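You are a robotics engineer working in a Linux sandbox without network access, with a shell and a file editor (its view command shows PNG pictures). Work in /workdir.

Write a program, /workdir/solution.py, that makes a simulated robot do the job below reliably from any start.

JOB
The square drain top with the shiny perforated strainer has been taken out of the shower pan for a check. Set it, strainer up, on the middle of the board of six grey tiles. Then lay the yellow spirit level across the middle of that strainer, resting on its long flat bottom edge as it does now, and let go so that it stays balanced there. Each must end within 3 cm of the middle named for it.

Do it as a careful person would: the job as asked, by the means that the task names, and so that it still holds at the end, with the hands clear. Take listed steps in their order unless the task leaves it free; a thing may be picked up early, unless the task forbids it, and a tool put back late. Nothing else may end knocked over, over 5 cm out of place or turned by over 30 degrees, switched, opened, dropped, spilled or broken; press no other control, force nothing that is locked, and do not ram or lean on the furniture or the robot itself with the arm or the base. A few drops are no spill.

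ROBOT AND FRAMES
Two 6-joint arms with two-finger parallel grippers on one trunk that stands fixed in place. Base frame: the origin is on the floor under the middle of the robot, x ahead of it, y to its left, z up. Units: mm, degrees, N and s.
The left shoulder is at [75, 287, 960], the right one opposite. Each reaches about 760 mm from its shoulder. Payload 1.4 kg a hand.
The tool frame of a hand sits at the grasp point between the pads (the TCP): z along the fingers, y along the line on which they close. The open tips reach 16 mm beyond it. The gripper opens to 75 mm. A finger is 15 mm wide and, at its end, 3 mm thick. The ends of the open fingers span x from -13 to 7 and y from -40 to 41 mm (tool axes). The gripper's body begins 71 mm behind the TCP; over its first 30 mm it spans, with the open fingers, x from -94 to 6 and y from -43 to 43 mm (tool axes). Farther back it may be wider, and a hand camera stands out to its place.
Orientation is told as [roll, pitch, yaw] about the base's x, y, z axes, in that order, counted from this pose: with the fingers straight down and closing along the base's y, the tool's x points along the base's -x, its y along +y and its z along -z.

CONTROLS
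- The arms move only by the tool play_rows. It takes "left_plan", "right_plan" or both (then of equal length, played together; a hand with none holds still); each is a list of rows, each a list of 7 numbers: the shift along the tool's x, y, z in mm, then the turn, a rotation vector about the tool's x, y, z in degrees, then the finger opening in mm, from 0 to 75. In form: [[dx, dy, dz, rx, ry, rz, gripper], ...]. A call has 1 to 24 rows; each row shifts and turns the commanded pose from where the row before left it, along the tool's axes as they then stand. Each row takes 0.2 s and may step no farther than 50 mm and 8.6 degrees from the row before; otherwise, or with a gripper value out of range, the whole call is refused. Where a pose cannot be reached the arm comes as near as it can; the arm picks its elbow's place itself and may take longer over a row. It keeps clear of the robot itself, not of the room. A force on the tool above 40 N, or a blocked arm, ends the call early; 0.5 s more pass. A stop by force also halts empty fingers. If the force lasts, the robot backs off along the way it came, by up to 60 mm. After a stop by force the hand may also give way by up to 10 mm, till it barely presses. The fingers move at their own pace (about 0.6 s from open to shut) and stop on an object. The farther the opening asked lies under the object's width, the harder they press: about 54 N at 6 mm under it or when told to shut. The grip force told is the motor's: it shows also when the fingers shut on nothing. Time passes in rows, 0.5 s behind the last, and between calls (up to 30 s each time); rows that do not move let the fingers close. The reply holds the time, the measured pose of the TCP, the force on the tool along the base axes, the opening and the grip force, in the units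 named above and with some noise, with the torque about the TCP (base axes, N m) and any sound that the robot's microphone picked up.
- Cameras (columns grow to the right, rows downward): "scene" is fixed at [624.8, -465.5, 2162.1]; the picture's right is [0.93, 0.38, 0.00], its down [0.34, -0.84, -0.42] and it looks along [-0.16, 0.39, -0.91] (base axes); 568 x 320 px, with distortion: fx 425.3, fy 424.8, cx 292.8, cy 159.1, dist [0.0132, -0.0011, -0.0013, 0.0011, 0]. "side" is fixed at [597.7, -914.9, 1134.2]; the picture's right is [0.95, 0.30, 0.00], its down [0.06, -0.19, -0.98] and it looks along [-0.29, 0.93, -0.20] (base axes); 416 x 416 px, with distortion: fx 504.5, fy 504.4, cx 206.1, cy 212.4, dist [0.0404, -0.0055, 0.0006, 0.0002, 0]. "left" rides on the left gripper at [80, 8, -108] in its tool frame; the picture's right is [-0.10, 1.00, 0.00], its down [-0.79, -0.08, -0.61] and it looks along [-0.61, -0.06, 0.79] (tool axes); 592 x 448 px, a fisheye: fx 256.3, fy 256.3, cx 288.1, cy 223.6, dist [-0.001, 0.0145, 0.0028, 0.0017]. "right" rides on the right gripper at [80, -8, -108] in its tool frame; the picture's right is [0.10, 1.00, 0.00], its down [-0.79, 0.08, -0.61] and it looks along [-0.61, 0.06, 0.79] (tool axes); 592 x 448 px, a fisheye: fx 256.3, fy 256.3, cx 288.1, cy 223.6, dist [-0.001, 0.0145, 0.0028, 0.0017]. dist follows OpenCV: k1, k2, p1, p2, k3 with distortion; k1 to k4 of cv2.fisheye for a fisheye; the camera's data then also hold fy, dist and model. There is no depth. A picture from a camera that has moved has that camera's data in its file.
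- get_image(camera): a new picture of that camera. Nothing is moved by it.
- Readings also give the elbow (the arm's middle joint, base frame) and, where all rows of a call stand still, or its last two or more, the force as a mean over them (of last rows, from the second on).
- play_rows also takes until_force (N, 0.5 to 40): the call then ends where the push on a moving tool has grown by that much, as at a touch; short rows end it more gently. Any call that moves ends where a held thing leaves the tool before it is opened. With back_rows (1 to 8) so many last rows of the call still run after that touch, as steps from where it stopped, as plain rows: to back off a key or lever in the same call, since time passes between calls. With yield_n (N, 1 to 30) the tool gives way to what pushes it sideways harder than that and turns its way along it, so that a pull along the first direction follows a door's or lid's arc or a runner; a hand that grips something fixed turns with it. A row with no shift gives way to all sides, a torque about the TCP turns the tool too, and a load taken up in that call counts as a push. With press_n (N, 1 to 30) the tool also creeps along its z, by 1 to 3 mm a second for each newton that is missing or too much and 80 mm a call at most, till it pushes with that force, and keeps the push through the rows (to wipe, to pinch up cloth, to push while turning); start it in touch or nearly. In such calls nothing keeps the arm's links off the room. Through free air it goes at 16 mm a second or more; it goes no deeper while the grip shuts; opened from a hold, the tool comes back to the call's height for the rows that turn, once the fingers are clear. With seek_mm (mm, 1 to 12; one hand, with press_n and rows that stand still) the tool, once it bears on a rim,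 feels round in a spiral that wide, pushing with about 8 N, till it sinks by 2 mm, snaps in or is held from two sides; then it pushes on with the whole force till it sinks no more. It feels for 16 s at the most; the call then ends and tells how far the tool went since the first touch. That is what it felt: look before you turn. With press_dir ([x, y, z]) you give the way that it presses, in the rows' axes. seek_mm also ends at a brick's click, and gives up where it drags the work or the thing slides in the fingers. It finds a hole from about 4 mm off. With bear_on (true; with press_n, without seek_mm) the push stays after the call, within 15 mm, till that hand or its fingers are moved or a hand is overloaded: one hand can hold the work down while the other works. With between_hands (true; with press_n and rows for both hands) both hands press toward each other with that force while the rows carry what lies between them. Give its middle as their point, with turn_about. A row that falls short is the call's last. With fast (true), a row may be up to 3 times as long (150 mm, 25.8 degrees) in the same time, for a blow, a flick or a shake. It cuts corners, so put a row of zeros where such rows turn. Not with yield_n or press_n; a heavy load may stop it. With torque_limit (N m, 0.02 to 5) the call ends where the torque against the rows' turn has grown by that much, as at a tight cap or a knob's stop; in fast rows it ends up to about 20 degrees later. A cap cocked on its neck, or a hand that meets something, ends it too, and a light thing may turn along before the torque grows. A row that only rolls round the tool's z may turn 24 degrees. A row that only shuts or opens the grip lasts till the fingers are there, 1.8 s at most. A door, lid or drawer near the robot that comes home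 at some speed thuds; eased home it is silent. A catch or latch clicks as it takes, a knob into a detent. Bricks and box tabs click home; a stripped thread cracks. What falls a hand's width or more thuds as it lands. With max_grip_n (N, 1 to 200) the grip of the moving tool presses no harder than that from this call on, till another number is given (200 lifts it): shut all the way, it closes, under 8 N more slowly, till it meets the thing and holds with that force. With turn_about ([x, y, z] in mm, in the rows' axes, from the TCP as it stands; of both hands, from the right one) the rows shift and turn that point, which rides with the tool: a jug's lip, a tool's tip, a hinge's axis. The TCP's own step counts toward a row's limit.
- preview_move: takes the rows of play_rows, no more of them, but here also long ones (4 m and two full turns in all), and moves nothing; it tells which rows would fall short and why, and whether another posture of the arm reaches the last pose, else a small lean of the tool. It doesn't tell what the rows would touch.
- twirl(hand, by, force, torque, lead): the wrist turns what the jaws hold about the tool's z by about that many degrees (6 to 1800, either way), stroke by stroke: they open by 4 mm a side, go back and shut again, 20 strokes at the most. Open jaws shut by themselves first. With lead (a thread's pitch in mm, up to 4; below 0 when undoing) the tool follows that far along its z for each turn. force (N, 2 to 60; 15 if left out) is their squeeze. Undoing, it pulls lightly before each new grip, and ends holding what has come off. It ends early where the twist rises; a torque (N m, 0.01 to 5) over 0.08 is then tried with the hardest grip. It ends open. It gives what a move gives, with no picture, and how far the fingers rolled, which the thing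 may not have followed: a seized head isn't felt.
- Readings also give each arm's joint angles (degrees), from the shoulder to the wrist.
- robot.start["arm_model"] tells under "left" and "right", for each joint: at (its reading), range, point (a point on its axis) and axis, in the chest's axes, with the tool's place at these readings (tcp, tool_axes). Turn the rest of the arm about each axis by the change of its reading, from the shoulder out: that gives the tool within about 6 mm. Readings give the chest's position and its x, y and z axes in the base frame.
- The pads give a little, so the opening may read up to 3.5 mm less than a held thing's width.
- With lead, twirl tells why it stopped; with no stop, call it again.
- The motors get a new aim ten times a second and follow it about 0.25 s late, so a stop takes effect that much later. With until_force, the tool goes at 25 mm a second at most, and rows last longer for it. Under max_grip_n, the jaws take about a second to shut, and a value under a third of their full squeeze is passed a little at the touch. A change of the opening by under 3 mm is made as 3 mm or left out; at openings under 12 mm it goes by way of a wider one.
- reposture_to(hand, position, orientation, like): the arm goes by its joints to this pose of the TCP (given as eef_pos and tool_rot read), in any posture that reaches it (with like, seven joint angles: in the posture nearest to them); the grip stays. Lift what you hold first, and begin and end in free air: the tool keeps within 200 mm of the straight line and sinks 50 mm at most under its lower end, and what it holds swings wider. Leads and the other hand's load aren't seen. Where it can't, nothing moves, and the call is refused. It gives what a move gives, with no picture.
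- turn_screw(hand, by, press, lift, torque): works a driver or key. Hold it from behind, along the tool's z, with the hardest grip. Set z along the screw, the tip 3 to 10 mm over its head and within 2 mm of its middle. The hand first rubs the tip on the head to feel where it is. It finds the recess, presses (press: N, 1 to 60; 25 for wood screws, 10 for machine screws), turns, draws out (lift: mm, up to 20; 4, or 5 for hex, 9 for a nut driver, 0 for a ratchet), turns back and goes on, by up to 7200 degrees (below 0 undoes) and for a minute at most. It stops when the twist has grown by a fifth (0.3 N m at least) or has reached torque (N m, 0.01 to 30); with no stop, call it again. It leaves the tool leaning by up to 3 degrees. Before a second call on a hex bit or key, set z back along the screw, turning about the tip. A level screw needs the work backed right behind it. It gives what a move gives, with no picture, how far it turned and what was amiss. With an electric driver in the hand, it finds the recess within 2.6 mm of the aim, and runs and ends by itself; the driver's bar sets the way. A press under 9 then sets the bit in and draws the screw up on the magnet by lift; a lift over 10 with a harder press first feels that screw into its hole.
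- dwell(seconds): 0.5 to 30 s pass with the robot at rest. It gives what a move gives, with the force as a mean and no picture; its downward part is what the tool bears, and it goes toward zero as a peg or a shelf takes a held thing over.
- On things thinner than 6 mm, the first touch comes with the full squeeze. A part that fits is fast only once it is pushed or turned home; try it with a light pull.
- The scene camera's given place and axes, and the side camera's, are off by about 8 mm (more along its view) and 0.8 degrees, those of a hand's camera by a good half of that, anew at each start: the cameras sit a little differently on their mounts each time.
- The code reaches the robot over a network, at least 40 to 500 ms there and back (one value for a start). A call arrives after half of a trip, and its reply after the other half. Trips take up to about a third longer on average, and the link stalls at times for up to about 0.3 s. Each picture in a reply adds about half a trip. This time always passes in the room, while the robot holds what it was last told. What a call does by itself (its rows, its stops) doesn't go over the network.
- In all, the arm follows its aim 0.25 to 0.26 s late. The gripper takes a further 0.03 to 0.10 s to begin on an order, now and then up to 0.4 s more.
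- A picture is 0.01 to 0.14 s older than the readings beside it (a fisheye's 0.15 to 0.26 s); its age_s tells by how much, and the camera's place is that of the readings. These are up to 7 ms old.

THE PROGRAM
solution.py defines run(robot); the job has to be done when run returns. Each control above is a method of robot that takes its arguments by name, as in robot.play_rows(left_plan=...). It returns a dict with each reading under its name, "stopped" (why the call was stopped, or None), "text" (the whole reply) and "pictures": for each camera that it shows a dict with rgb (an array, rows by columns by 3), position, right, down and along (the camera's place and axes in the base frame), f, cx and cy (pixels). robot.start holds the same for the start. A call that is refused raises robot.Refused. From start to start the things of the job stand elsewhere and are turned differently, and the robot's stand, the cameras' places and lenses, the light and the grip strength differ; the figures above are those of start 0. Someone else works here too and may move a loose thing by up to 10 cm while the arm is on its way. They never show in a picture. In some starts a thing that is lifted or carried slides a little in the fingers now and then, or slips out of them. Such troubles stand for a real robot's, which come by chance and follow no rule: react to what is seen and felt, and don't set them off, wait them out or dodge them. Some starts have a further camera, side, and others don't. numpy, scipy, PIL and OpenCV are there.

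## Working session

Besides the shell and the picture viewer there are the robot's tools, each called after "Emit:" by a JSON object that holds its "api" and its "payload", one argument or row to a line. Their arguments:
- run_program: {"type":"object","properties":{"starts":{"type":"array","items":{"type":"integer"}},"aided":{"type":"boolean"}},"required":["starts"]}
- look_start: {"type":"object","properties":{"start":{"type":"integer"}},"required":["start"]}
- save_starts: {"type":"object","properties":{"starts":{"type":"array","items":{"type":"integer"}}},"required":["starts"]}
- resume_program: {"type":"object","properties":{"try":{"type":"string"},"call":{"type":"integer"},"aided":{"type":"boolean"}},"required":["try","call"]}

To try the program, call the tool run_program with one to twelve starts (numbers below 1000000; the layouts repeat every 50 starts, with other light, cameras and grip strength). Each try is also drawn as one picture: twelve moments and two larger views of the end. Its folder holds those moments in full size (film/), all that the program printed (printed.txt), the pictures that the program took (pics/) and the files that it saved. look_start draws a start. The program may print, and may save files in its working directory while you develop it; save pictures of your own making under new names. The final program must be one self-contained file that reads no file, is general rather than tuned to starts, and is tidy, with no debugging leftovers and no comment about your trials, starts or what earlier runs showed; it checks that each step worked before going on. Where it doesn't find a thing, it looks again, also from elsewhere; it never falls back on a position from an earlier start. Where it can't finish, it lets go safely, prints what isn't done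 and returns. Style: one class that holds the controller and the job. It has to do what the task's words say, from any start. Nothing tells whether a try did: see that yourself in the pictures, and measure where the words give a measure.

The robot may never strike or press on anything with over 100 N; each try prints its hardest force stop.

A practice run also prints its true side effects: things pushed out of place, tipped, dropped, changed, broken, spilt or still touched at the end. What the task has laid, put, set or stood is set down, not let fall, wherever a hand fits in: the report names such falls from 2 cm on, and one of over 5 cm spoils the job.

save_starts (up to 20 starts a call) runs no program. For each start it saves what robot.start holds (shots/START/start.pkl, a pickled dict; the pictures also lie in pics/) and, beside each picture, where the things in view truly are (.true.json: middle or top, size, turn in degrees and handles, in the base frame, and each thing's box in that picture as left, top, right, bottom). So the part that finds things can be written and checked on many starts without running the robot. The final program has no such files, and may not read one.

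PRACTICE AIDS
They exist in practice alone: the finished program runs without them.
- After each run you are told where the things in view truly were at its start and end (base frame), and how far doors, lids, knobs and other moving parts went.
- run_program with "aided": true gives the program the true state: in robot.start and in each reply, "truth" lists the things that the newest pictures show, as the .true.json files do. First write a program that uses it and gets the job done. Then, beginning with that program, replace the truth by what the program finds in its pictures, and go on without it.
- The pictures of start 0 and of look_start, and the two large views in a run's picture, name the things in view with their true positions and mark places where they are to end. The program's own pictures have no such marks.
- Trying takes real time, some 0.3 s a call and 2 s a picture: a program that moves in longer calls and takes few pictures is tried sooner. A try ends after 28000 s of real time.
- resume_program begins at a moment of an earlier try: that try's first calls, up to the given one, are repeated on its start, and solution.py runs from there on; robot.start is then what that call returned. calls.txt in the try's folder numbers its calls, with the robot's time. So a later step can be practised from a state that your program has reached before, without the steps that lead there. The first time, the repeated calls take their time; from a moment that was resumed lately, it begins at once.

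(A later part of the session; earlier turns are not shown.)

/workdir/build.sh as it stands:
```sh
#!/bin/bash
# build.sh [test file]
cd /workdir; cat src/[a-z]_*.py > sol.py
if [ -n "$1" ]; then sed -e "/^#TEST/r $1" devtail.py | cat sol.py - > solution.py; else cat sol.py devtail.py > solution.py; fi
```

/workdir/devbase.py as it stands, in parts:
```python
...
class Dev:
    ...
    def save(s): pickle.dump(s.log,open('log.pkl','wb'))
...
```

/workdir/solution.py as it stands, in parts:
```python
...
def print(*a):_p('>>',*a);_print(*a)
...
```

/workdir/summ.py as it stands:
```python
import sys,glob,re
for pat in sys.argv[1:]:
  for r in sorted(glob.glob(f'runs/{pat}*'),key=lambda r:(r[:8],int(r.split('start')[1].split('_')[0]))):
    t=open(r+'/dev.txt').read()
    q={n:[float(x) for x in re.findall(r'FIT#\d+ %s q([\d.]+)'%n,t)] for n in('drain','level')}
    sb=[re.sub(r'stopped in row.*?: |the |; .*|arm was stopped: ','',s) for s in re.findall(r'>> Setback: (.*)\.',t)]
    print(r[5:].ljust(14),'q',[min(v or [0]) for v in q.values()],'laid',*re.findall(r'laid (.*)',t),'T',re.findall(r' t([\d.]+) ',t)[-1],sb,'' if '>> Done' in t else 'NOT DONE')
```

View /workdir/runs/020_start253/film.png

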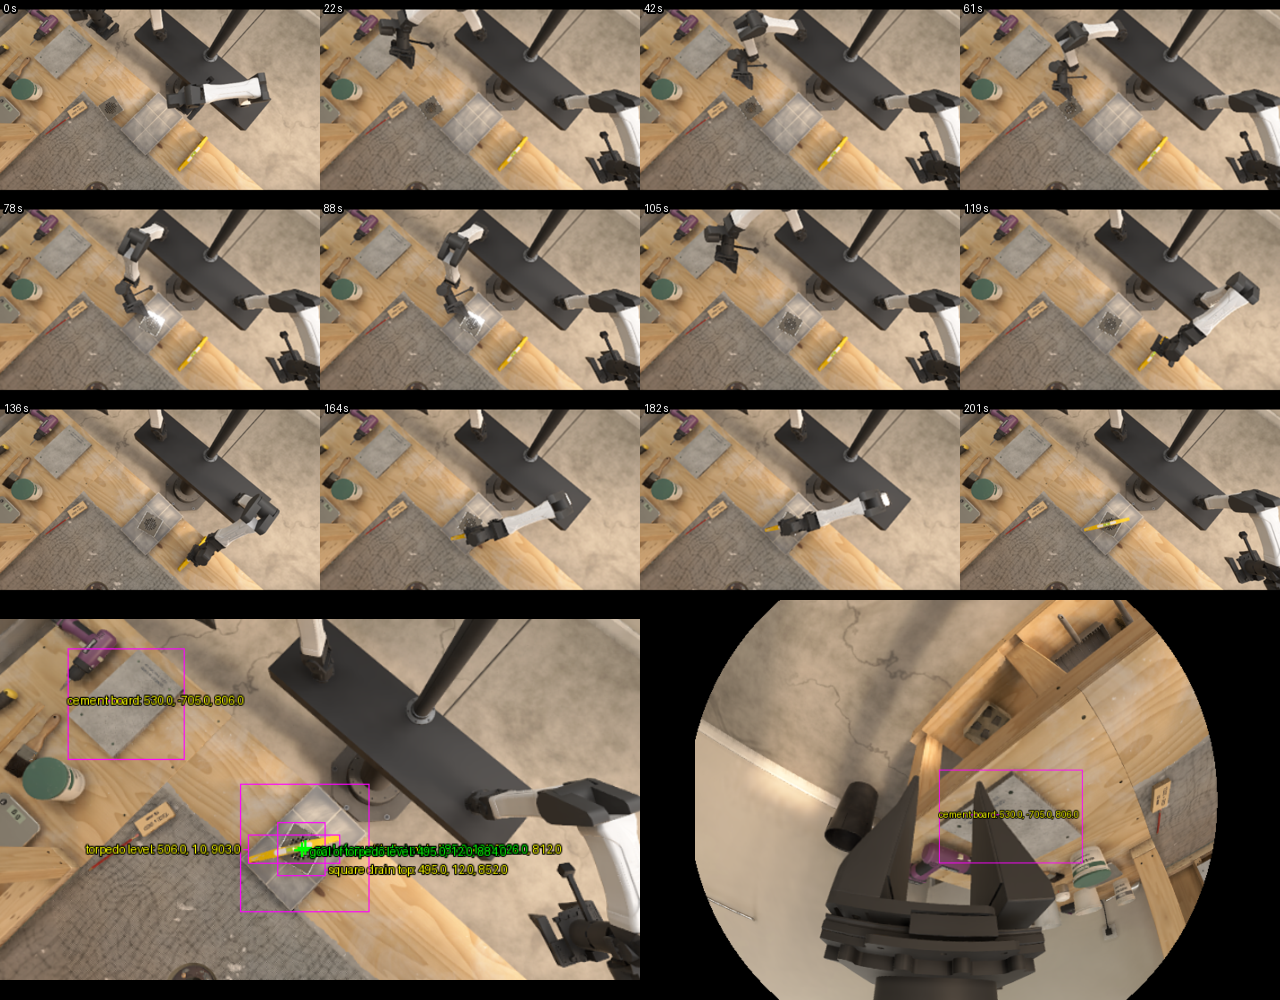

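```bash
cd /workdir && python summ.py 016 017 018 019 | cut -c1-170
```

```text
016_start102   q [0.16, 0.46] laid 3.1 T 424.6 ['drain is not where it was', 'drain is not where it was'] 
016_start103   q [0.38, 0.5] laid 0.9 T 177.8 [] 
016_start104   q [0.43, 0.5] laid 1.8 T 182.4 [] 
016_start105   q [0.4, 0.06] laid 4.3 T 192.6 ['level is not where it was'] 
016_start106   q [0.43, 0.5] laid 5.6 T 262.3 ['left hand does not get to its place'] 
016_start107   q [0.4, 0.46] laid 6.8 T 178.8 ['left hand cannot reach where level is or is to go'] 
016_start108   q [0.39, 0.13] laid 3.7 T 207.4 ['level is not where it was'] 
016_start109   q [0, 0] laid across the middle of the strainer. T 582.0 ['drain cannot be seen', 'drain cannot be seen', 'drain cannot be seen', 'drain cannot be seen', '
016_start110   q [0.35, 0.16] laid across the middle of the strainer. T 190.3 ['level has slid in fingers', 'level has slid in fingers'] NOT DONE
016_start111   q [0.27, 0.5] laid 2.8 T 251.1 ['level has slid in fingers', 'drain is not where it was'] 
016_start112   q [0.42, 0] laid across the middle of the strainer. T 196.5 ['board and drain cannot be seen', 'board and drain cannot be seen'] NOT DONE
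016_start113   q [0.38, 0.48] laid 4.5 2.8 T 241.9 [] 
017_start114   q [0.38, 0.44] laid 2.9 T 185.5 [] 
017_start115   q [0.28, 0.39] laid 9.1 T 761.3 ['drain is not where it was', 'drain is not where it was', 'drain is not where it was', 'drain is not where it was', 'drain
017_start116   q [0.36, 0.49] laid 0.9 T 203.7 ['drain seems to have been moved'] 
017_start117   q [0.39, 0.48] laid 1.0 T 176.2 [] 
017_start118   q [0.42, 0.48] laid 3.2 T 183.2 [] 
017_start119   q [0.4, 0.5] laid 1.1 T 246.4 ['drain seems to have been moved'] 
017_start120   q [0.42, 0.52] laid 2.7 T 165.4 [] 
017_start121   q [0.42, 0.47] laid 2.5 T 182.8 [] 
017_start153   q [0.36, 0.38] laid 6.3 T 215.9 ['drain seems to have been moved'] 
017_start156   q [0.42, 0.51] laid 2.0 T 204.0 ['level seems to have been moved'] 
017_start159   q [0.06, 0.24] laid across the middle of the strainer. T 1304.5 ['level is not where it was', 'drain is not where it was', 'drain seems to have been moved'
017_start161   q [0.4, 0.46] laid 1.8 2.3 T 352.6 [] 
018_start115   q [0.41, 0.4] laid 7.6 T 202.8 [] 
018_start122   q [0.4, 0.44] laid 4.4 T 213.7 [] 
018_start123   q [0.43, 0.48] laid 2.3 T 200.0 [] 
018_start124   q [0.38, 0.45] laid 1.8 T 221.8 [] 
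018_start125   q [0.41, 0.52] laid 5.3 T 198.0 [] 
018_start126   q [0.37, 0.38] laid 6.7 T 192.0 [] 
018_start127   q [0.38, 0.43] laid 5.9 T 208.6 [] 
018_start128   q [0.43, 0.47] laid 1.3 T 264.3 ['left held thing left tool', 'left held thing left tool'] 
018_start129   q [0.4, 0.43] laid 1.4 T 198.2 [] 
018_start203   q [0.35, 0.37] laid 8.2 T 205.8 [] 
018_start208   q [0.4, 0.48] laid 2.1 3.2 across the middle of the strainer. T 444.4 ['board cannot be seen', 'board cannot be seen'] NOT DONE
018_start209   q [0.15, 0] laid across the middle of the strainer. T 416.3 ['drain is not where it was', 'drain is not where it was', 'drain is not where it was', 'drain 
019_start150   q [0.45, 0.47] laid 1.9 T 214.2 [] 
019_start151   q [0.41, 0.45] laid 3.9 T 226.1 [] 
019_start152   q [0.42, 0.22] laid 3.4 T 281.2 ['level has slid in fingers', 'level has slid in fingers'] 
019_start154   q [0.39, 0.45] laid 1.8 T 210.3 [] 
019_start155   q [0.38, 0.45] laid 1.8 T 200.5 [] 
019_start157   q [0.38, 0.42] laid 6.3 T 225.5 [] 
019_start160   q [0.43, 0.24] laid 4.2 T 263.4 ['level has slid in fingers'] 
019_start162   q [0.37, 0.46] laid 3.1 T 222.4 [] 
019_start163   q [0.42, 0.5] laid 1.5 T 238.4 [] 
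019_start164   q [0.42, 0.43] laid 4.5 T 208.8 [] 
019_start208   q [0.39, 0.36] laid 4.2 4.0 2.8 4.0 6.2 2.8 5.7 6.6 8.6 across the middle of the strainer. T 1681.8 ['board cannot be seen', 'board cannot be seen', 'board
019_start209   q [0.39, 0.19] laid 3.2 T 306.9 ['level has slid in fingers'] 
```

```bash
cd /workdir && ./build.sh && python - <<'E'
import ast,re,collections
src=open('sol.py').read();t=ast.parse(src)
loads=collections.Counter()
for n in ast.walk(t):
    if isinstance(n,ast.Name) and isinstance(n.ctx,ast.Load):loads[n.id]+=1
    if isinstance(n,ast.Attribute) and isinstance(n.ctx,ast.Load):loads[n.attr]+=1
defs=set()
for n in ast.walk(t):
    if isinstance(n,(ast.FunctionDef,ast.ClassDef)):defs.add(n.name)
    if isinstance(n,ast.Name) and isinstance(n.ctx,ast.Store):defs.add(n.id)
    if isinstance(n,ast.Attribute) and isinstance(n.ctx,ast.Store):defs.add(n.attr)
    if isinstance(n,ast.alias):defs.add((n.asname or n.name))
print('unused',[d for d in defs if not loads[d]])
for f in ast.walk(t):
    if isinstance(f,ast.FunctionDef):
        used={n.id for n in ast.walk(f) if isinstance(n,ast.Name) and isinstance(n.ctx,ast.Load)}
        st={n.id for n in ast.walk(f) if isinstance(n,ast.Name) and isinstance(n.ctx,ast.Store)}|{a.arg for a in f.args.args}
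        u=st-used-{'_','self'}
        if u:print(f.name,u)
print(re.findall(r'.*(?:truth|open\(|trial|pickle|debug).*',src))
E
cp -r src tmp/src_v4; cp sol.py solution.py; tail -5 solution.py; md5sum solution.py
```

```text
unused ['_', '__init__']
drain_cues {'yellow'}
level_cues {'light'}
['FIT_STAGES = (  # search range in pixels, spread of the trial poses, tolerances in pixels']
            self.give_up()


def run(robot):
    DrainJob(robot).run()
6ea03114256de678428fd27a279c762f  solution.py
```

```bash
cd /workdir && sed -i 's/spread of the trial poses/spread of the first guesses/' src/a_head.py && ./build.sh && cp sol.py solution.py && awk 'length>100' solution.py; python -c "import solution; print(solution.run)"; md5sum solution.py
```

```text
<function run at 0x7fc1945e5940>
5b312662ec9b04b13f32e12fe5b7bdbd  solution.py
```

Emit:
{"api": "run_program", "payload": {
  "starts": [30,31,32,33,34,35,36,37,38,39],
  "aided": false
}}

```text
start 30: the program ran to its end; ended at 203 s after 99 calls; force stops 0; side effects: none; picture: runs/021_start30/film.png
truly, at the start (base frame, mm): square drain top middle [580.0, -270.0, 829.0], turned -90.0 degrees; tiled sample board middle [505.0, -3.0, 812.0], turned 83.0 degrees; torpedo level middle [430.0, 349.0, 821.0], turned 0.0 degrees; chrome strainer middle [580.0, -270.0, 856.0], turned -90.0 degrees; cement board middle [530.0, -755.0, 806.0], turned -90.0 degrees
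truly, at the end (base frame, mm): square drain top middle [511.0, 1.0, 852.0], turned -60.0 degrees; tiled sample board middle [505.0, -3.0, 812.0], turned 83.0 degrees; torpedo level middle [512.0, 1.0, 903.0], turned -36.0 degrees; cement board middle [530.0, -755.0, 806.0], turned -90.0 degrees
truly, parts that move: gauge power button slides from 0 (shut) to 2 (open) mm: -0 at the start, -0 to -0 on the way, -0 at the end
Done: the drain top stands on the board, with the level across its strainer.

start 31: the program ran to its end; ended at 209 s after 94 calls; force stops 0; side effects: none; picture: runs/021_start31/film.png
truly, at the start (base frame, mm): square drain top middle [530.0, -270.0, 829.0], turned -90.0 degrees; tiled sample board middle [445.0, -11.0, 812.0], turned -7.0 degrees; torpedo level middle [449.0, 199.0, 821.0], turned 0.0 degrees; chrome strainer middle [530.0, -270.0, 856.0], turned -90.0 degrees; cement board middle [480.0, -755.0, 806.0], turned -90.0 degrees
truly, at the end (base frame, mm): square drain top middle [443.0, -8.0, 852.0], turned -48.0 degrees; tiled sample board middle [445.0, -11.0, 812.0], turned -7.0 degrees; torpedo level middle [440.0, -8.0, 903.0], turned -41.0 degrees; cement board middle [480.0, -755.0, 806.0], turned -90.0 degrees
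truly, parts that move: gauge power button slides from 0 (shut) to 2 (open) mm: -0 at the start, -0 to -0 on the way, -0 at the end
Done: the drain top stands on the board, with the level across its strainer.

start 32: the program ran to its end; ended at 202 s after 95 calls; force stops 0; side effects: none; picture: runs/021_start32/film.png
truly, at the start (base frame, mm): square drain top middle [480.0, -220.0, 829.0], turned -90.0 degrees; tiled sample board middle [415.0, 43.0, 812.0], turned 1.0 degrees; torpedo level middle [333.0, 273.0, 821.0], turned 0.0 degrees; cement board middle [430.0, -705.0, 806.0], turned -90.0 degrees; chrome strainer middle [480.0, -220.0, 856.0], turned -90.0 degrees; front right screw middle [310.0, -775.0, 798.0], turned -90.0 degrees; height block middle [625.0, -375.0, 806.0], turned -12.0 degrees; direction switch middle [386.0, -855.0, 827.0], slid to 0.0 (shut 0.0, open 14.0)
truly, at the end (base frame, mm): square drain top middle [417.0, 48.0, 852.0], turned -53.0 degrees; tiled sample board middle [415.0, 43.0, 812.0], turned 1.0 degrees; torpedo level middle [418.0, 45.0, 903.0], turned -34.0 degrees; cement board middle [430.0, -705.0, 806.0], turned -90.0 degrees; cordless driver middle [370.0, -936.0, 826.0], turned 6.0 degrees; clutch ring middle [437.0, -879.0, 827.0], turned to 0.0 degrees (shut 0.0, open 180.0)
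truly, parts that move: direction switch slides from 0 (shut) to 14 (open) mm: 0 at the start, 0 to 0 on the way, 0 at the end; clutch ring turns from 0 (shut) to 180 (open) degrees: 0 at the start, 0 to 0 on the way, 0 at the end
Done: the drain top stands on the board, with the level across its strainer.

start 33: the program ran to its end; ended at 191 s after 91 calls; force stops 0; side effects: none; picture: runs/021_start33/film.png
truly, at the start (base frame, mm): square drain top middle [530.0, -220.0, 829.0], turned -90.0 degrees; tiled sample board middle [464.0, 37.0, 812.0], turned 172.0 degrees; torpedo level middle [482.0, 260.0, 821.0], turned 0.0 degrees; cement board middle [480.0, -705.0, 806.0], turned -90.0 degrees; chrome strainer middle [530.0, -220.0, 856.0], turned -90.0 degrees
truly, at the end (base frame, mm): square drain top middle [471.0, 38.0, 852.0], turned -58.0 degrees; tiled sample board middle [464.0, 37.0, 812.0], turned 172.0 degrees; torpedo level middle [468.0, 37.0, 903.0], turned -32.0 degrees; cement board middle [480.0, -705.0, 806.0], turned -90.0 degrees; direction switch middle [436.0, -855.0, 827.0], slid to 0.0 (shut 0.0, open 14.0)
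truly, parts that move: direction switch slides from 0 (shut) to 14 (open) mm: 0 at the start, 0 to 0 on the way, 0 at the end; gauge power button slides from 0 (shut) to 2 (open) mm: -0 at the start, -0 to -0 on the way, -0 at the end
Done: the drain top stands on the board, with the level across its strainer.

start 34: the program ran to its end; ended at 215 s after 98 calls; force stops 0; side effects: none; picture: runs/021_start34/film.png
truly, at the start (base frame, mm): square drain top middle [580.0, -220.0, 829.0], turned -90.0 degrees; tiled sample board middle [516.0, 112.0, 812.0], turned 91.0 degrees; torpedo level middle [448.0, 339.0, 821.0], turned 0.0 degrees; cement board middle [530.0, -705.0, 806.0], turned -90.0 degrees; chrome strainer middle [580.0, -220.0, 856.0], turned -90.0 degrees
truly, at the end (base frame, mm): square drain top middle [516.0, 115.0, 852.0], turned -59.0 degrees; tiled sample board middle [516.0, 112.0, 812.0], turned 91.0 degrees; torpedo level middle [511.0, 113.0, 903.0], turned -24.0 degrees; cement board middle [530.0, -705.0, 806.0], turned -90.0 degrees
truly, parts that move: direction switch slides from 0 (shut) to 14 (open) mm: 0 at the start, 0 to 0 on the way, 0 at the end; gauge power button slides from 0 (shut) to 2 (open) mm: -0 at the start, -0 to -0 on the way, -0 at the end
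Done: the drain top stands on the board, with the level across its strainer.

start 35: the program ran to its end; ended at 223 s after 99 calls; force stops 0; side effects: none; picture: runs/021_start35/film.png
truly, at the start (base frame, mm): square drain top middle [580.0, -270.0, 829.0], turned -90.0 degrees; tiled sample board middle [464.0, -44.0, 812.0], turned 8.0 degrees; torpedo level middle [470.0, 264.0, 821.0], turned 0.0 degrees; chrome strainer middle [580.0, -270.0, 856.0], turned -90.0 degrees; cement board middle [530.0, -755.0, 806.0], turned -90.0 degrees
truly, at the end (base frame, mm): square drain top middle [469.0, -42.0, 852.0], turned -58.0 degrees; tiled sample board middle [464.0, -44.0, 812.0], turned 8.0 degrees; torpedo level middle [469.0, -46.0, 903.0], turned -41.0 degrees; cement board middle [530.0, -755.0, 806.0], turned -90.0 degrees
truly, parts that move: gauge power button slides from 0 (shut) to 2 (open) mm: -0 at the start, -0 to -0 on the way, -0 at the end
Done: the drain top stands on the board, with the level across its strainer.

start 36: the program ran to its end; ended at 227 s after 106 calls; force stops 0; side effects: none; picture: runs/021_start36/film.png
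truly, at the start (base frame, mm): square drain top middle [580.0, -220.0, 829.0], turned -90.0 degrees; tiled sample board middle [439.0, 82.0, 812.0], turned -102.0 degrees; torpedo level middle [491.0, 316.0, 821.0], turned 0.0 degrees; cement board middle [530.0, -705.0, 806.0], turned -90.0 degrees; chrome strainer middle [580.0, -220.0, 856.0], turned -90.0 degrees
truly, at the end (base frame, mm): square drain top middle [438.0, 84.0, 852.0], turned -55.0 degrees; tiled sample board middle [439.0, 82.0, 812.0], turned -102.0 degrees; torpedo level middle [436.0, 82.0, 903.0], turned -29.0 degrees; cement board middle [530.0, -705.0, 806.0], turned -90.0 degrees
truly, parts that move: gauge power button slides from 0 (shut) to 2 (open) mm: -0 at the start, -0 to -0 on the way, -0 at the end
Setback: the left arm was stopped: stopped in row 1 (left hand): the held thing left the tool; the commanded pose is now the measured one.
Done: the drain top stands on the board, with the level across its strainer.

start 37: the program ran to its end; ended at 209 s after 97 calls; force stops 0; side effects: none; picture: runs/021_start37/film.png
truly, at the start (base frame, mm): square drain top middle [530.0, -220.0, 829.0], turned -90.0 degrees; tiled sample board middle [419.0, 32.0, 812.0], turned 163.0 degrees; torpedo level middle [430.0, 403.0, 821.0], turned 0.0 degrees; cement board middle [480.0, -705.0, 806.0], turned -90.0 degrees; chrome strainer middle [530.0, -220.0, 856.0], turned -90.0 degrees
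truly, at the end (base frame, mm): square drain top middle [414.0, 34.0, 852.0], turned -53.0 degrees; tiled sample board middle [419.0, 32.0, 812.0], turned 163.0 degrees; torpedo level middle [415.0, 32.0, 903.0], turned -34.0 degrees; cement board middle [480.0, -705.0, 806.0], turned -90.0 degrees; direction switch middle [436.0, -855.0, 827.0], slid to 0.0 (shut 0.0, open 14.0)
truly, parts that move: direction switch slides from 0 (shut) to 14 (open) mm: 0 at the start, 0 to 0 on the way, 0 at the end; gauge power button slides from 0 (shut) to 2 (open) mm: -0 at the start, -0 to -0 on the way, -0 at the end
Done: the drain top stands on the board, with the level across its strainer.

start 38: the program ran to its end; ended at 202 s after 94 calls; force stops 0; side effects: none; picture: runs/021_start38/film.png
truly, at the start (base frame, mm): square drain top middle [580.0, -220.0, 829.0], turned -90.0 degrees; tiled sample board middle [502.0, 175.0, 812.0], turned 96.0 degrees; torpedo level middle [481.0, 401.0, 821.0], turned 0.0 degrees; chrome strainer middle [580.0, -220.0, 856.0], turned -90.0 degrees; cement board middle [530.0, -705.0, 806.0], turned -90.0 degrees
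truly, at the end (base frame, mm): square drain top middle [505.0, 174.0, 852.0], turned -58.0 degrees; tiled sample board middle [502.0, 175.0, 812.0], turned 96.0 degrees; torpedo level middle [504.0, 176.0, 903.0], turned -17.0 degrees; cement board middle [530.0, -705.0, 806.0], turned -90.0 degrees
truly, parts that move: gauge power button slides from 0 (shut) to 2 (open) mm: -0 at the start, -0 to -0 on the way, -0 at the end
Done: the drain top stands on the board, with the level across its strainer.

start 39: the program ran to its end; ended at 241 s after 94 calls; force stops 0; side effects: none; picture: runs/021_start39/film.png
truly, at the start (base frame, mm): square drain top middle [530.0, -220.0, 829.0], turned -90.0 degrees; tiled sample board middle [465.0, 90.0, 812.0], turned -2.0 degrees; torpedo level middle [453.0, 429.0, 821.0], turned 0.0 degrees; chrome strainer middle [530.0, -220.0, 856.0], turned -90.0 degrees; cement board middle [480.0, -705.0, 806.0], turned -90.0 degrees
truly, at the end (base frame, mm): square drain top middle [468.0, 94.0, 852.0], turned -54.0 degrees; tiled sample board middle [465.0, 90.0, 812.0], turned -2.0 degrees; torpedo level middle [467.0, 96.0, 903.0], turned -25.0 degrees; cement board middle [480.0, -705.0, 806.0], turned -90.0 degrees; direction switch middle [436.0, -855.0, 827.0], slid to 0.0 (shut 0.0, open 14.0)
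truly, parts that move: direction switch slides from 0 (shut) to 14 (open) mm: 0 at the start, 0 to 0 on the way, 0 at the end; gauge power button slides from 0 (shut) to 2 (open) mm: -0 at the start, -0 to -0 on the way, -0 at the end
Done: the drain top stands on the board, with the level across its strainer.
```

```bash
cd /workdir && cat > ends.py <<'E'
import sys,glob
from PIL import Image,ImageDraw
rs=sorted(glob.glob(f'runs/{sys.argv[1]}_*'))
W,H=400,225
im=Image.new('RGB',(W*4,H*((len(rs)+3)//4)))
for i,r in enumerate(rs):
    f=sorted(glob.glob(r+'/film/*'))[-1];a=Image.open(f).convert('RGB').resize((W,H),Image.LANCZOS)
    ImageDraw.Draw(a).text((4,4),r[5:],fill='red');im.paste(a,(W*(i%4),H*(i//4)))
im.save('tmp/ends.png')
E
python ends.py 021; grep -n "" runs/021_start36/calls.txt | sed -n 48,80p | cut -c1-80 | tr '\n' ';'; ls runs/021_start36/pics | tr '\n' ' '
```

```text
48:48 108.5 s play_rows;49:49 108.6 s get_image;50:50 117.5 s play_rows;51:51 117.6 s get_image;52:52 127.4 s play_rows;53:53 127.5 s get_image;54:54 131.9 s play_rows;55:55 133.9 s play_rows;56:56 134.7 s play_rows;57:57 136.3 s play_rows;58:58 136.3 s get_image;59:59 138.1 s play_rows;60:60 139.1 s play_rows;61:61 140.2 s play_rows;62:62 142.2 s play_rows;63:63 143.2 s play_rows;64:64 147.0 s play_rows;65:65 147.1 s get_image;66:66 154.9 s play_rows;67:67 155.1 s get_image;68:68 164.2 s play_rows;69:69 164.3 s get_image;70:70 168.6 s play_rows;71:71 170.7 s play_rows;72:72 171.4 s play_rows;73:73 173.0 s play_rows;74:74 173.1 s get_image;75:75 174.8 s play_rows;76:76 175.8 s play_rows;77:77 175.9 s get_image;78:78 178.6 s play_rows;79:79 179.8 s play_rows;80:80 181.0 s play_rows;000_left.json 000_left.png 000_right.json 000_right.png 000_scene.json 000_scene.png 000_side.json 000_side.png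 004_scene.json 004_scene.png 008_right.json 008_right.png 012_right.json 012_right.png 016_right.json 016_right.png 018_right.json 018_right.png 021_right.json 021_right.png 027_right.json 027_right.png 030_right.json 030_right.png 041_right.json 041_right.png 042_scene.json 042_scene.png 047_right.json 047_right.png 048_scene.json 048_scene.png 062_scene.json 062_scene.png 065_left.json 065_left.png 068_left.json 068_left.png 074_scene.json 074_scene.png 082_scene.json 082_scene.png 085_left.json 085_left.png 088_left.json 088_left.png 094_scene.json 094_scene.png 097_left.json 097_left.png 102_left.json 102_left.png 106_left.json 106_left.png 109_left.json 109_left.png 114_left.json 114_left.png 116_left.json 116_left.png 127_left.json 127_left.png 130_scene.json 130_scene.png 
```

View /workdir/tmp/ends.png

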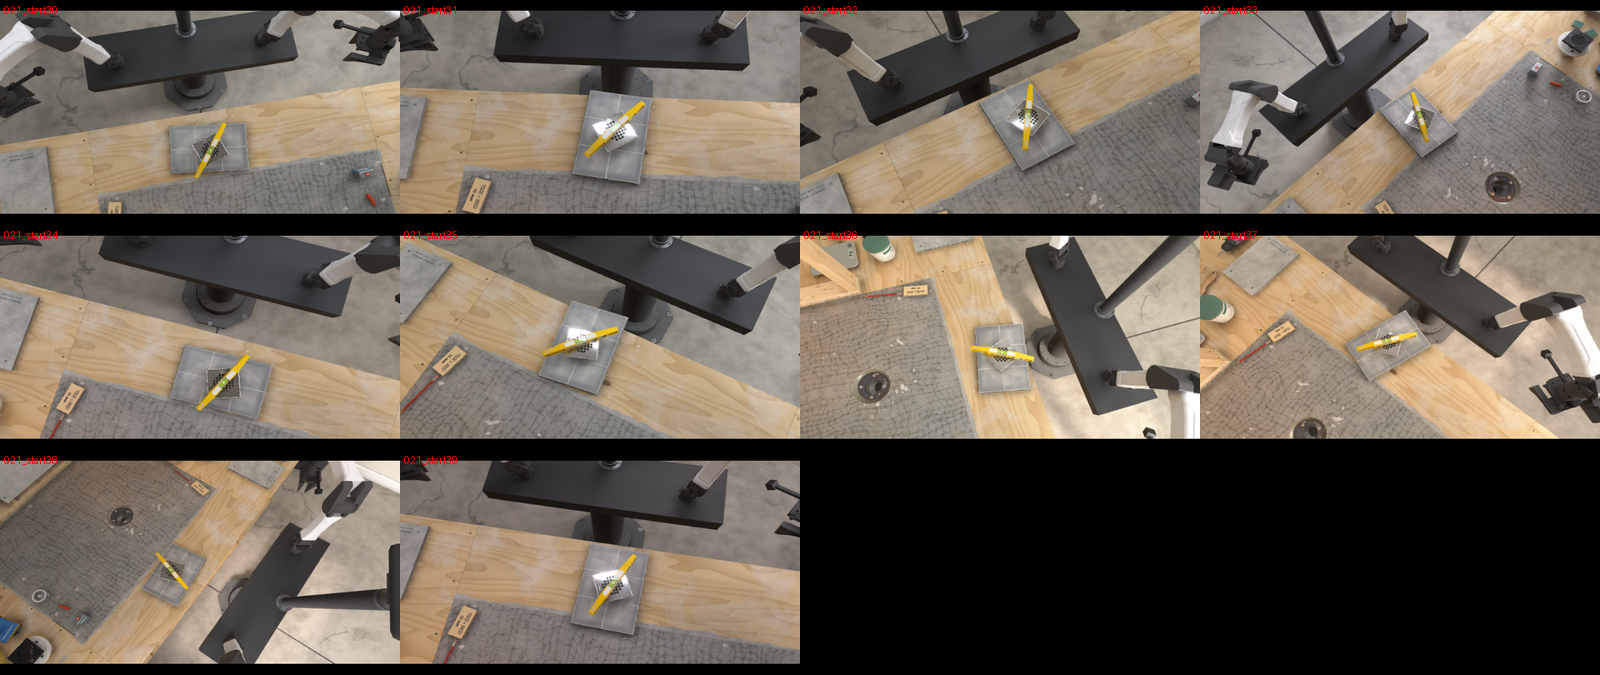

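View /workdir/runs/021_start36/film.png

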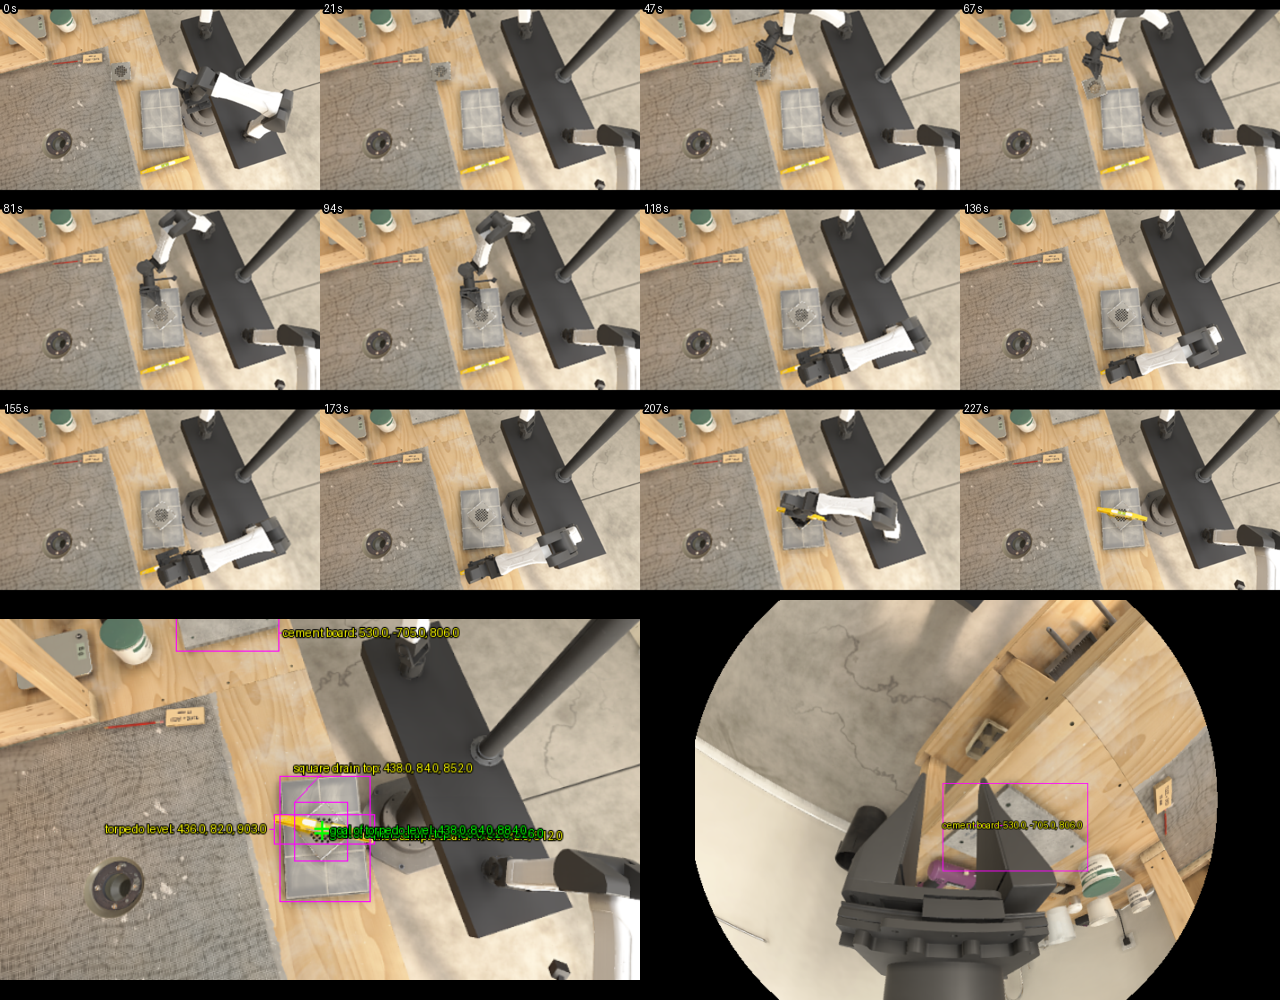

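Emit:
{"api": "run_program", "payload": {
  "starts": [40,41,42,43,44,45,46,47,48,49],
  "aided": false
}}

```text
start 40: the program ran to its end; ended at 182 s after 89 calls; force stops 0; side effects: none; picture: runs/022_start40/film.png
truly, at the start (base frame, mm): square drain top middle [480.0, -170.0, 829.0], turned -90.0 degrees; tiled sample board middle [391.0, 150.0, 812.0], turned 168.0 degrees; torpedo level middle [410.0, 325.0, 821.0], turned 0.0 degrees; cement board middle [430.0, -655.0, 806.0], turned -90.0 degrees; front right screw middle [310.0, -725.0, 798.0], turned -90.0 degrees; chrome strainer middle [480.0, -170.0, 856.0], turned -90.0 degrees; direction switch middle [386.0, -805.0, 827.0], slid to 0.0 (shut 0.0, open 14.0); height block middle [625.0, -325.0, 806.0], turned -12.0 degrees; clutch ring middle [437.0, -829.0, 827.0], turned to 0.0 degrees (shut 0.0, open 180.0)
truly, at the end (base frame, mm): square drain top middle [394.0, 156.0, 852.0], turned -49.0 degrees; tiled sample board middle [391.0, 150.0, 812.0], turned 168.0 degrees; torpedo level middle [391.0, 153.0, 903.0], turned -21.0 degrees; cement board middle [430.0, -655.0, 806.0], turned -90.0 degrees; direction switch middle [386.0, -805.0, 827.0], slid to 0.0 (shut 0.0, open 14.0); cordless driver middle [370.0, -886.0, 826.0], turned 6.0 degrees; clutch ring middle [437.0, -829.0, 827.0], turned to 0.0 degrees (shut 0.0, open 180.0); driver chuck middle [470.0, -826.0, 827.0], turned to 0.0 degrees (shut 0.0, open 360.0)
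truly, parts that move: direction switch slides from 0 (shut) to 14 (open) mm: 0 at the start, 0 to 0 on the way, 0 at the end; clutch ring turns from 0 (shut) to 180 (open) degrees: 0 at the start, 0 to 0 on the way, 0 at the end; driver trigger slides from 0 (shut) to 8 (open) mm: -0 at the start, -0 to -0 on the way, -0 at the end; driver chuck turns from 0 (shut) to 360 (open) degrees: 0 at the start, 0 to 0 on the way, 0 at the end; gauge power button slides from 0 (shut) to 2 (open) mm: -0 at the start, -0 to -0 on the way, -0 at the end
Done: the drain top stands on the board, with the level across its strainer.

start 41: the program ran to its end; ended at 232 s after 118 calls; force stops 0; side effects: none; picture: runs/022_start41/film.png
truly, at the start (base frame, mm): square drain top middle [480.0, -220.0, 829.0], turned -90.0 degrees; tiled sample board middle [354.0, 161.0, 812.0], turned -100.0 degrees; torpedo level middle [394.0, 425.0, 821.0], turned 0.0 degrees; front left screw middle [310.0, -635.0, 798.0], turned -90.0 degrees; chrome strainer middle [480.0, -220.0, 856.0], turned -90.0 degrees; cement board middle [430.0, -705.0, 806.0], turned -90.0 degrees; front right screw middle [310.0, -775.0, 798.0], turned -90.0 degrees; height block middle [625.0, -375.0, 806.0], turned -12.0 degrees
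truly, at the end (base frame, mm): square drain top middle [356.0, 161.0, 852.0], turned -38.0 degrees; tiled sample board middle [354.0, 161.0, 812.0], turned -100.0 degrees; torpedo level middle [355.0, 162.0, 903.0], turned -26.0 degrees; cement board middle [430.0, -705.0, 806.0], turned -90.0 degrees; direction switch middle [386.0, -855.0, 827.0], slid to 0.0 (shut 0.0, open 14.0); cordless driver middle [370.0, -936.0, 826.0], turned 6.0 degrees; chrome strainer middle [356.0, 161.0, 880.0], turned -38.0 degrees; clutch ring middle [437.0, -879.0, 827.0], turned to 0.0 degrees (shut 0.0, open 180.0)
truly, parts that move: direction switch slides from 0 (shut) to 14 (open) mm: 0 at the start, 0 to 0 on the way, 0 at the end; clutch ring turns from 0 (shut) to 180 (open) degrees: 0 at the start, 0 to 0 on the way, 0 at the end; driver chuck turns from 0 (shut) to 360 (open) degrees: 0 at the start, 0 to 0 on the way, 0 at the end; gauge power button slides from 0 (shut) to 2 (open) mm: -0 at the start, -0 to -0 on the way, -0 at the end
Setback: the level has slid in the fingers.
Done: the drain top stands on the board, with the level across its strainer.

start 42: the program ran to its end; ended at 183 s after 92 calls; force stops 0; side effects: none; picture: runs/022_start42/film.png
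truly, at the start (base frame, mm): square drain top middle [530.0, -220.0, 829.0], turned -90.0 degrees; tiled sample board middle [432.0, 61.0, 812.0], turned 71.0 degrees; torpedo level middle [434.0, 385.0, 821.0], turned 0.0 degrees; cement board middle [480.0, -705.0, 806.0], turned -90.0 degrees; chrome strainer middle [530.0, -220.0, 856.0], turned -90.0 degrees
truly, at the end (base frame, mm): square drain top middle [433.0, 61.0, 852.0], turned -59.0 degrees; tiled sample board middle [432.0, 61.0, 812.0], turned 71.0 degrees; torpedo level middle [433.0, 59.0, 903.0], turned -27.0 degrees; cement board middle [480.0, -705.0, 806.0], turned -90.0 degrees; direction switch middle [436.0, -855.0, 827.0], slid to 0.0 (shut 0.0, open 14.0)
truly, parts that move: direction switch slides from 0 (shut) to 14 (open) mm: 0 at the start, 0 to 0 on the way, 0 at the end; gauge power button slides from 0 (shut) to 2 (open) mm: -0 at the start, -0 to -0 on the way, -0 at the end
Done: the drain top stands on the board, with the level across its strainer.

start 43: the program ran to its end; ended at 188 s after 97 calls; force stops 0; side effects: none; picture: runs/022_start43/film.png
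truly, at the start (base frame, mm): square drain top middle [580.0, -170.0, 829.0], turned -90.0 degrees; tiled sample board middle [501.0, 187.0, 812.0], turned 4.0 degrees; torpedo level middle [546.0, 441.0, 821.0], turned 0.0 degrees; cement board middle [530.0, -655.0, 806.0], turned -90.0 degrees; chrome strainer middle [580.0, -170.0, 856.0], turned -90.0 degrees
truly, at the end (base frame, mm): square drain top middle [506.0, 187.0, 852.0], turned -61.0 degrees; tiled sample board middle [501.0, 187.0, 812.0], turned 4.0 degrees; torpedo level middle [504.0, 186.0, 903.0], turned -20.0 degrees; cement board middle [530.0, -655.0, 806.0], turned -90.0 degrees; direction switch middle [486.0, -805.0, 827.0], slid to 0.0 (shut 0.0, open 14.0); cordless driver middle [470.0, -886.0, 826.0], turned 6.0 degrees
truly, parts that move: direction switch slides from 0 (shut) to 14 (open) mm: 0 at the start, 0 to 0 on the way, 0 at the end; gauge power button slides from 0 (shut) to 2 (open) mm: -0 at the start, -0 to -0 on the way, -0 at the end
Done: the drain top stands on the board, with the level across its strainer.

start 44: the program ran to its end; ended at 199 s after 95 calls; force stops 0; side effects: none; picture: runs/022_start44/film.png
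truly, at the start (base frame, mm): square drain top middle [530.0, -270.0, 829.0], turned -90.0 degrees; tiled sample board middle [431.0, 97.0, 812.0], turned -22.0 degrees; torpedo level middle [463.0, 299.0, 821.0], turned 0.0 degrees; chrome strainer middle [530.0, -270.0, 856.0], turned -90.0 degrees; cement board middle [480.0, -755.0, 806.0], turned -90.0 degrees
truly, at the end (base frame, mm): square drain top middle [428.0, 103.0, 852.0], turned -39.0 degrees; tiled sample board middle [431.0, 97.0, 812.0], turned -22.0 degrees; torpedo level middle [427.0, 105.0, 903.0], turned -25.0 degrees; cement board middle [480.0, -755.0, 806.0], turned -90.0 degrees
truly, parts that move: gauge power button slides from 0 (shut) to 2 (open) mm: -0 at the start, -0 to -0 on the way, -0 at the end
Done: the drain top stands on the board, with the level across its strainer.

start 45: the program ran to its end; ended at 199 s after 92 calls; force stops 0; side effects: none; picture: runs/022_start45/film.png
truly, at the start (base frame, mm): square drain top middle [480.0, -220.0, 829.0], turned -90.0 degrees; tiled sample board middle [367.0, 2.0, 812.0], turned -172.0 degrees; torpedo level middle [441.0, 273.0, 821.0], turned 0.0 degrees; cement board middle [430.0, -705.0, 806.0], turned -90.0 degrees; chrome strainer middle [480.0, -220.0, 856.0], turned -90.0 degrees; direction switch middle [386.0, -855.0, 827.0], slid to 0.0 (shut 0.0, open 14.0); height block middle [625.0, -375.0, 806.0], turned -12.0 degrees
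truly, at the end (base frame, mm): square drain top middle [369.0, 3.0, 852.0], turned -53.0 degrees; tiled sample board middle [367.0, 2.0, 812.0], turned -172.0 degrees; torpedo level middle [370.0, 2.0, 903.0], turned -43.0 degrees; cement board middle [430.0, -705.0, 806.0], turned -90.0 degrees; direction switch middle [386.0, -855.0, 827.0], slid to 0.0 (shut 0.0, open 14.0); cordless driver middle [370.0, -936.0, 826.0], turned 6.0 degrees; clutch ring middle [437.0, -879.0, 827.0], turned to 0.0 degrees (shut 0.0, open 180.0)
truly, parts that move: direction switch slides from 0 (shut) to 14 (open) mm: 0 at the start, 0 to 0 on the way, 0 at the end; clutch ring turns from 0 (shut) to 180 (open) degrees: 0 at the start, 0 to 0 on the way, 0 at the end; gauge power button slides from 0 (shut) to 2 (open) mm: -0 at the start, -0 to -0 on the way, -0 at the end
Done: the drain top stands on the board, with the level across its strainer.

start 46: the program ran to its end; ended at 220 s after 98 calls; force stops 0; side effects: none; picture: runs/022_start46/film.png
truly, at the start (base frame, mm): square drain top middle [580.0, -270.0, 829.0], turned -90.0 degrees; tiled sample board middle [480.0, 12.0, 812.0], turned -21.0 degrees; torpedo level middle [441.0, 265.0, 821.0], turned 0.0 degrees; chrome strainer middle [580.0, -270.0, 856.0], turned -90.0 degrees; cement board middle [530.0, -755.0, 806.0], turned -90.0 degrees
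truly, at the end (base frame, mm): square drain top middle [492.0, 18.0, 852.0], turned -52.0 degrees; tiled sample board middle [480.0, 12.0, 812.0], turned -21.0 degrees; torpedo level middle [490.0, 20.0, 903.0], turned -29.0 degrees; cement board middle [530.0, -755.0, 806.0], turned -90.0 degrees
truly, parts that move: gauge power button slides from 0 (shut) to 2 (open) mm: -0 at the start, -0 to -0 on the way, -0 at the end
Done: the drain top stands on the board, with the level across its strainer.

start 47: the program ran to its end; ended at 184 s after 91 calls; force stops 0; side effects: none; picture: runs/022_start47/film.png
truly, at the start (base frame, mm): square drain top middle [580.0, -170.0, 829.0], turned -90.0 degrees; tiled sample board middle [456.0, 95.0, 812.0], turned 103.0 degrees; torpedo level middle [444.0, 449.0, 821.0], turned 0.0 degrees; cement board middle [530.0, -655.0, 806.0], turned -90.0 degrees; chrome strainer middle [580.0, -170.0, 856.0], turned -90.0 degrees
truly, at the end (base frame, mm): square drain top middle [460.0, 96.0, 852.0], turned -58.0 degrees; tiled sample board middle [456.0, 95.0, 812.0], turned 103.0 degrees; torpedo level middle [461.0, 94.0, 903.0], turned -25.0 degrees; cement board middle [530.0, -655.0, 806.0], turned -90.0 degrees; direction switch middle [486.0, -805.0, 827.0], slid to 0.0 (shut 0.0, open 14.0)
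truly, parts that move: direction switch slides from 0 (shut) to 14 (open) mm: 0 at the start, 0 to 0 on the way, 0 at the end; gauge power button slides from 0 (shut) to 2 (open) mm: -0 at the start, -0 to -0 on the way, -0 at the end
Done: the drain top stands on the board, with the level across its strainer.

start 48: the program ran to its end; ended at 227 s after 109 calls; force stops 0; side effects: none; picture: runs/022_start48/film.png
truly, at the start (base frame, mm): square drain top middle [480.0, -170.0, 829.0], turned -90.0 degrees; tiled sample board middle [379.0, 130.0, 812.0], turned 71.0 degrees; torpedo level middle [369.0, 454.0, 821.0], turned 0.0 degrees; front left screw middle [310.0, -585.0, 798.0], turned -90.0 degrees; cement board middle [430.0, -655.0, 806.0], turned -90.0 degrees; front right screw middle [310.0, -725.0, 798.0], turned -90.0 degrees; chrome strainer middle [480.0, -170.0, 856.0], turned -90.0 degrees; height block middle [625.0, -325.0, 806.0], turned -12.0 degrees; direction switch middle [386.0, -805.0, 827.0], slid to 0.0 (shut 0.0, open 14.0)
truly, at the end (base frame, mm): square drain top middle [378.0, 136.0, 852.0], turned -48.0 degrees; tiled sample board middle [379.0, 130.0, 812.0], turned 71.0 degrees; torpedo level middle [381.0, 137.0, 903.0], turned -27.0 degrees; cement board middle [430.0, -655.0, 806.0], turned -90.0 degrees; direction switch middle [386.0, -805.0, 827.0], slid to 0.0 (shut 0.0, open 14.0); cordless driver middle [370.0, -886.0, 826.0], turned 6.0 degrees; clutch ring middle [437.0, -829.0, 827.0], turned to 0.0 degrees (shut 0.0, open 180.0); driver trigger middle [389.0, -878.0, 826.0], slid to -0.0 (shut 0.0, open 8.0); driver chuck middle [470.0, -826.0, 827.0], turned to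 0.0 degrees (shut 0.0, open 360.0)
truly, parts that move: direction switch slides from 0 (shut) to 14 (open) mm: 0 at the start, 0 to 0 on the way, 0 at the end; clutch ring turns from 0 (shut) to 180 (open) degrees: 0 at the start, 0 to 0 on the way, 0 at the end; driver trigger slides from 0 (shut) to 8 (open) mm: -0 at the start, -0 to -0 on the way, -0 at the end; driver chuck turns from 0 (shut) to 360 (open) degrees: 0 at the start, 0 to 0 on the way, 0 at the end; gauge power button slides from 0 (shut) to 2 (open) mm: -0 at the start, -0 to -0 on the way, -0 at the end
Setback: the left arm was stopped: stopped in row 3 (left hand): the held thing left the tool; the commanded pose is now the measured one.
Done: the drain top stands on the board, with the level across its strainer.

start 49: the program ran to its end; ended at 194 s after 99 calls; force stops 0; side effects: none; picture: runs/022_start49/film.png
truly, at the start (base frame, mm): square drain top middle [530.0, -220.0, 829.0], turned -90.0 degrees; tiled sample board middle [421.0, 64.0, 812.0], turned 177.0 degrees; torpedo level middle [411.0, 410.0, 821.0], turned 0.0 degrees; chrome strainer middle [530.0, -220.0, 856.0], turned -90.0 degrees; cement board middle [480.0, -705.0, 806.0], turned -90.0 degrees
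truly, at the end (base frame, mm): square drain top middle [420.0, 72.0, 852.0], turned -46.0 degrees; tiled sample board middle [421.0, 64.0, 812.0], turned 177.0 degrees; torpedo level middle [416.0, 72.0, 903.0], turned -30.0 degrees; cement board middle [480.0, -705.0, 806.0], turned -90.0 degrees
truly, parts that move: direction switch slides from 0 (shut) to 14 (open) mm: 0 at the start, 0 to 0 on the way, 0 at the end; gauge power button slides from 0 (shut) to 2 (open) mm: -0 at the start, -0 to -0 on the way, -0 at the end
Done: the drain top stands on the board, with the level across its strainer.
```

```bash
cd /workdir && python ends.py 022; python - <<'E'
import numpy as np
R={30:(505,-3,511,1,512,1),31:(445,-11,443,-8,440,-8),32:(415,43,417,48,418,45),33:(464,37,471,38,468,37),34:(516,112,516,115,511,113),35:(464,-44,469,-42,469,-46),36:(439,82,438,84,436,82),37:(419,32,414,34,415,32),38:(502,175,505,174,504,176),39:(465,90,468,94,467,96),
40:(391,150,394,156,391,153),41:(354,161,356,161,355,162),42:(432,61,433,61,433,59),43:(501,187,506,187,504,186),44:(431,97,428,103,427,105),45:(367,2,369,3,370,2),46:(480,12,492,18,490,20),47:(456,95,460,96,461,94),48:(379,130,378,136,381,137),49:(421,64,420,72,416,72)}
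a=np.array(list(R.values()),float)
print('drain',np.hypot(*(a[:,2:4]-a[:,:2]).T).round(1));print('level',np.hypot(*(a[:,4:]-a[:,2:4]).T).round(1))
E
md5sum solution.py runs/022_start49/solution.py runs/021_start30/solution.py; grep -c Setback runs/02[12]_*/printed.txt | grep -v ':0'
```

```text
drain [ 7.2  3.6  5.4  7.1  3.   5.4  2.2  5.4  3.2  5.   6.7  2.   1.   5.
  6.7  2.2 13.4  4.1  6.1  8.1]
level [1.  3.  3.2 3.2 5.4 4.  2.8 2.2 2.2 2.2 4.2 1.4 2.  2.2 2.2 1.4 2.8 2.2
 3.2 4. ]
5b312662ec9b04b13f32e12fe5b7bdbd  solution.py
5b312662ec9b04b13f32e12fe5b7bdbd  runs/022_start49/solution.py
5b312662ec9b04b13f32e12fe5b7bdbd  runs/021_start30/solution.py
runs/021_start36/printed.txt:1
runs/022_start41/printed.txt:1
runs/022_start48/printed.txt:1
```

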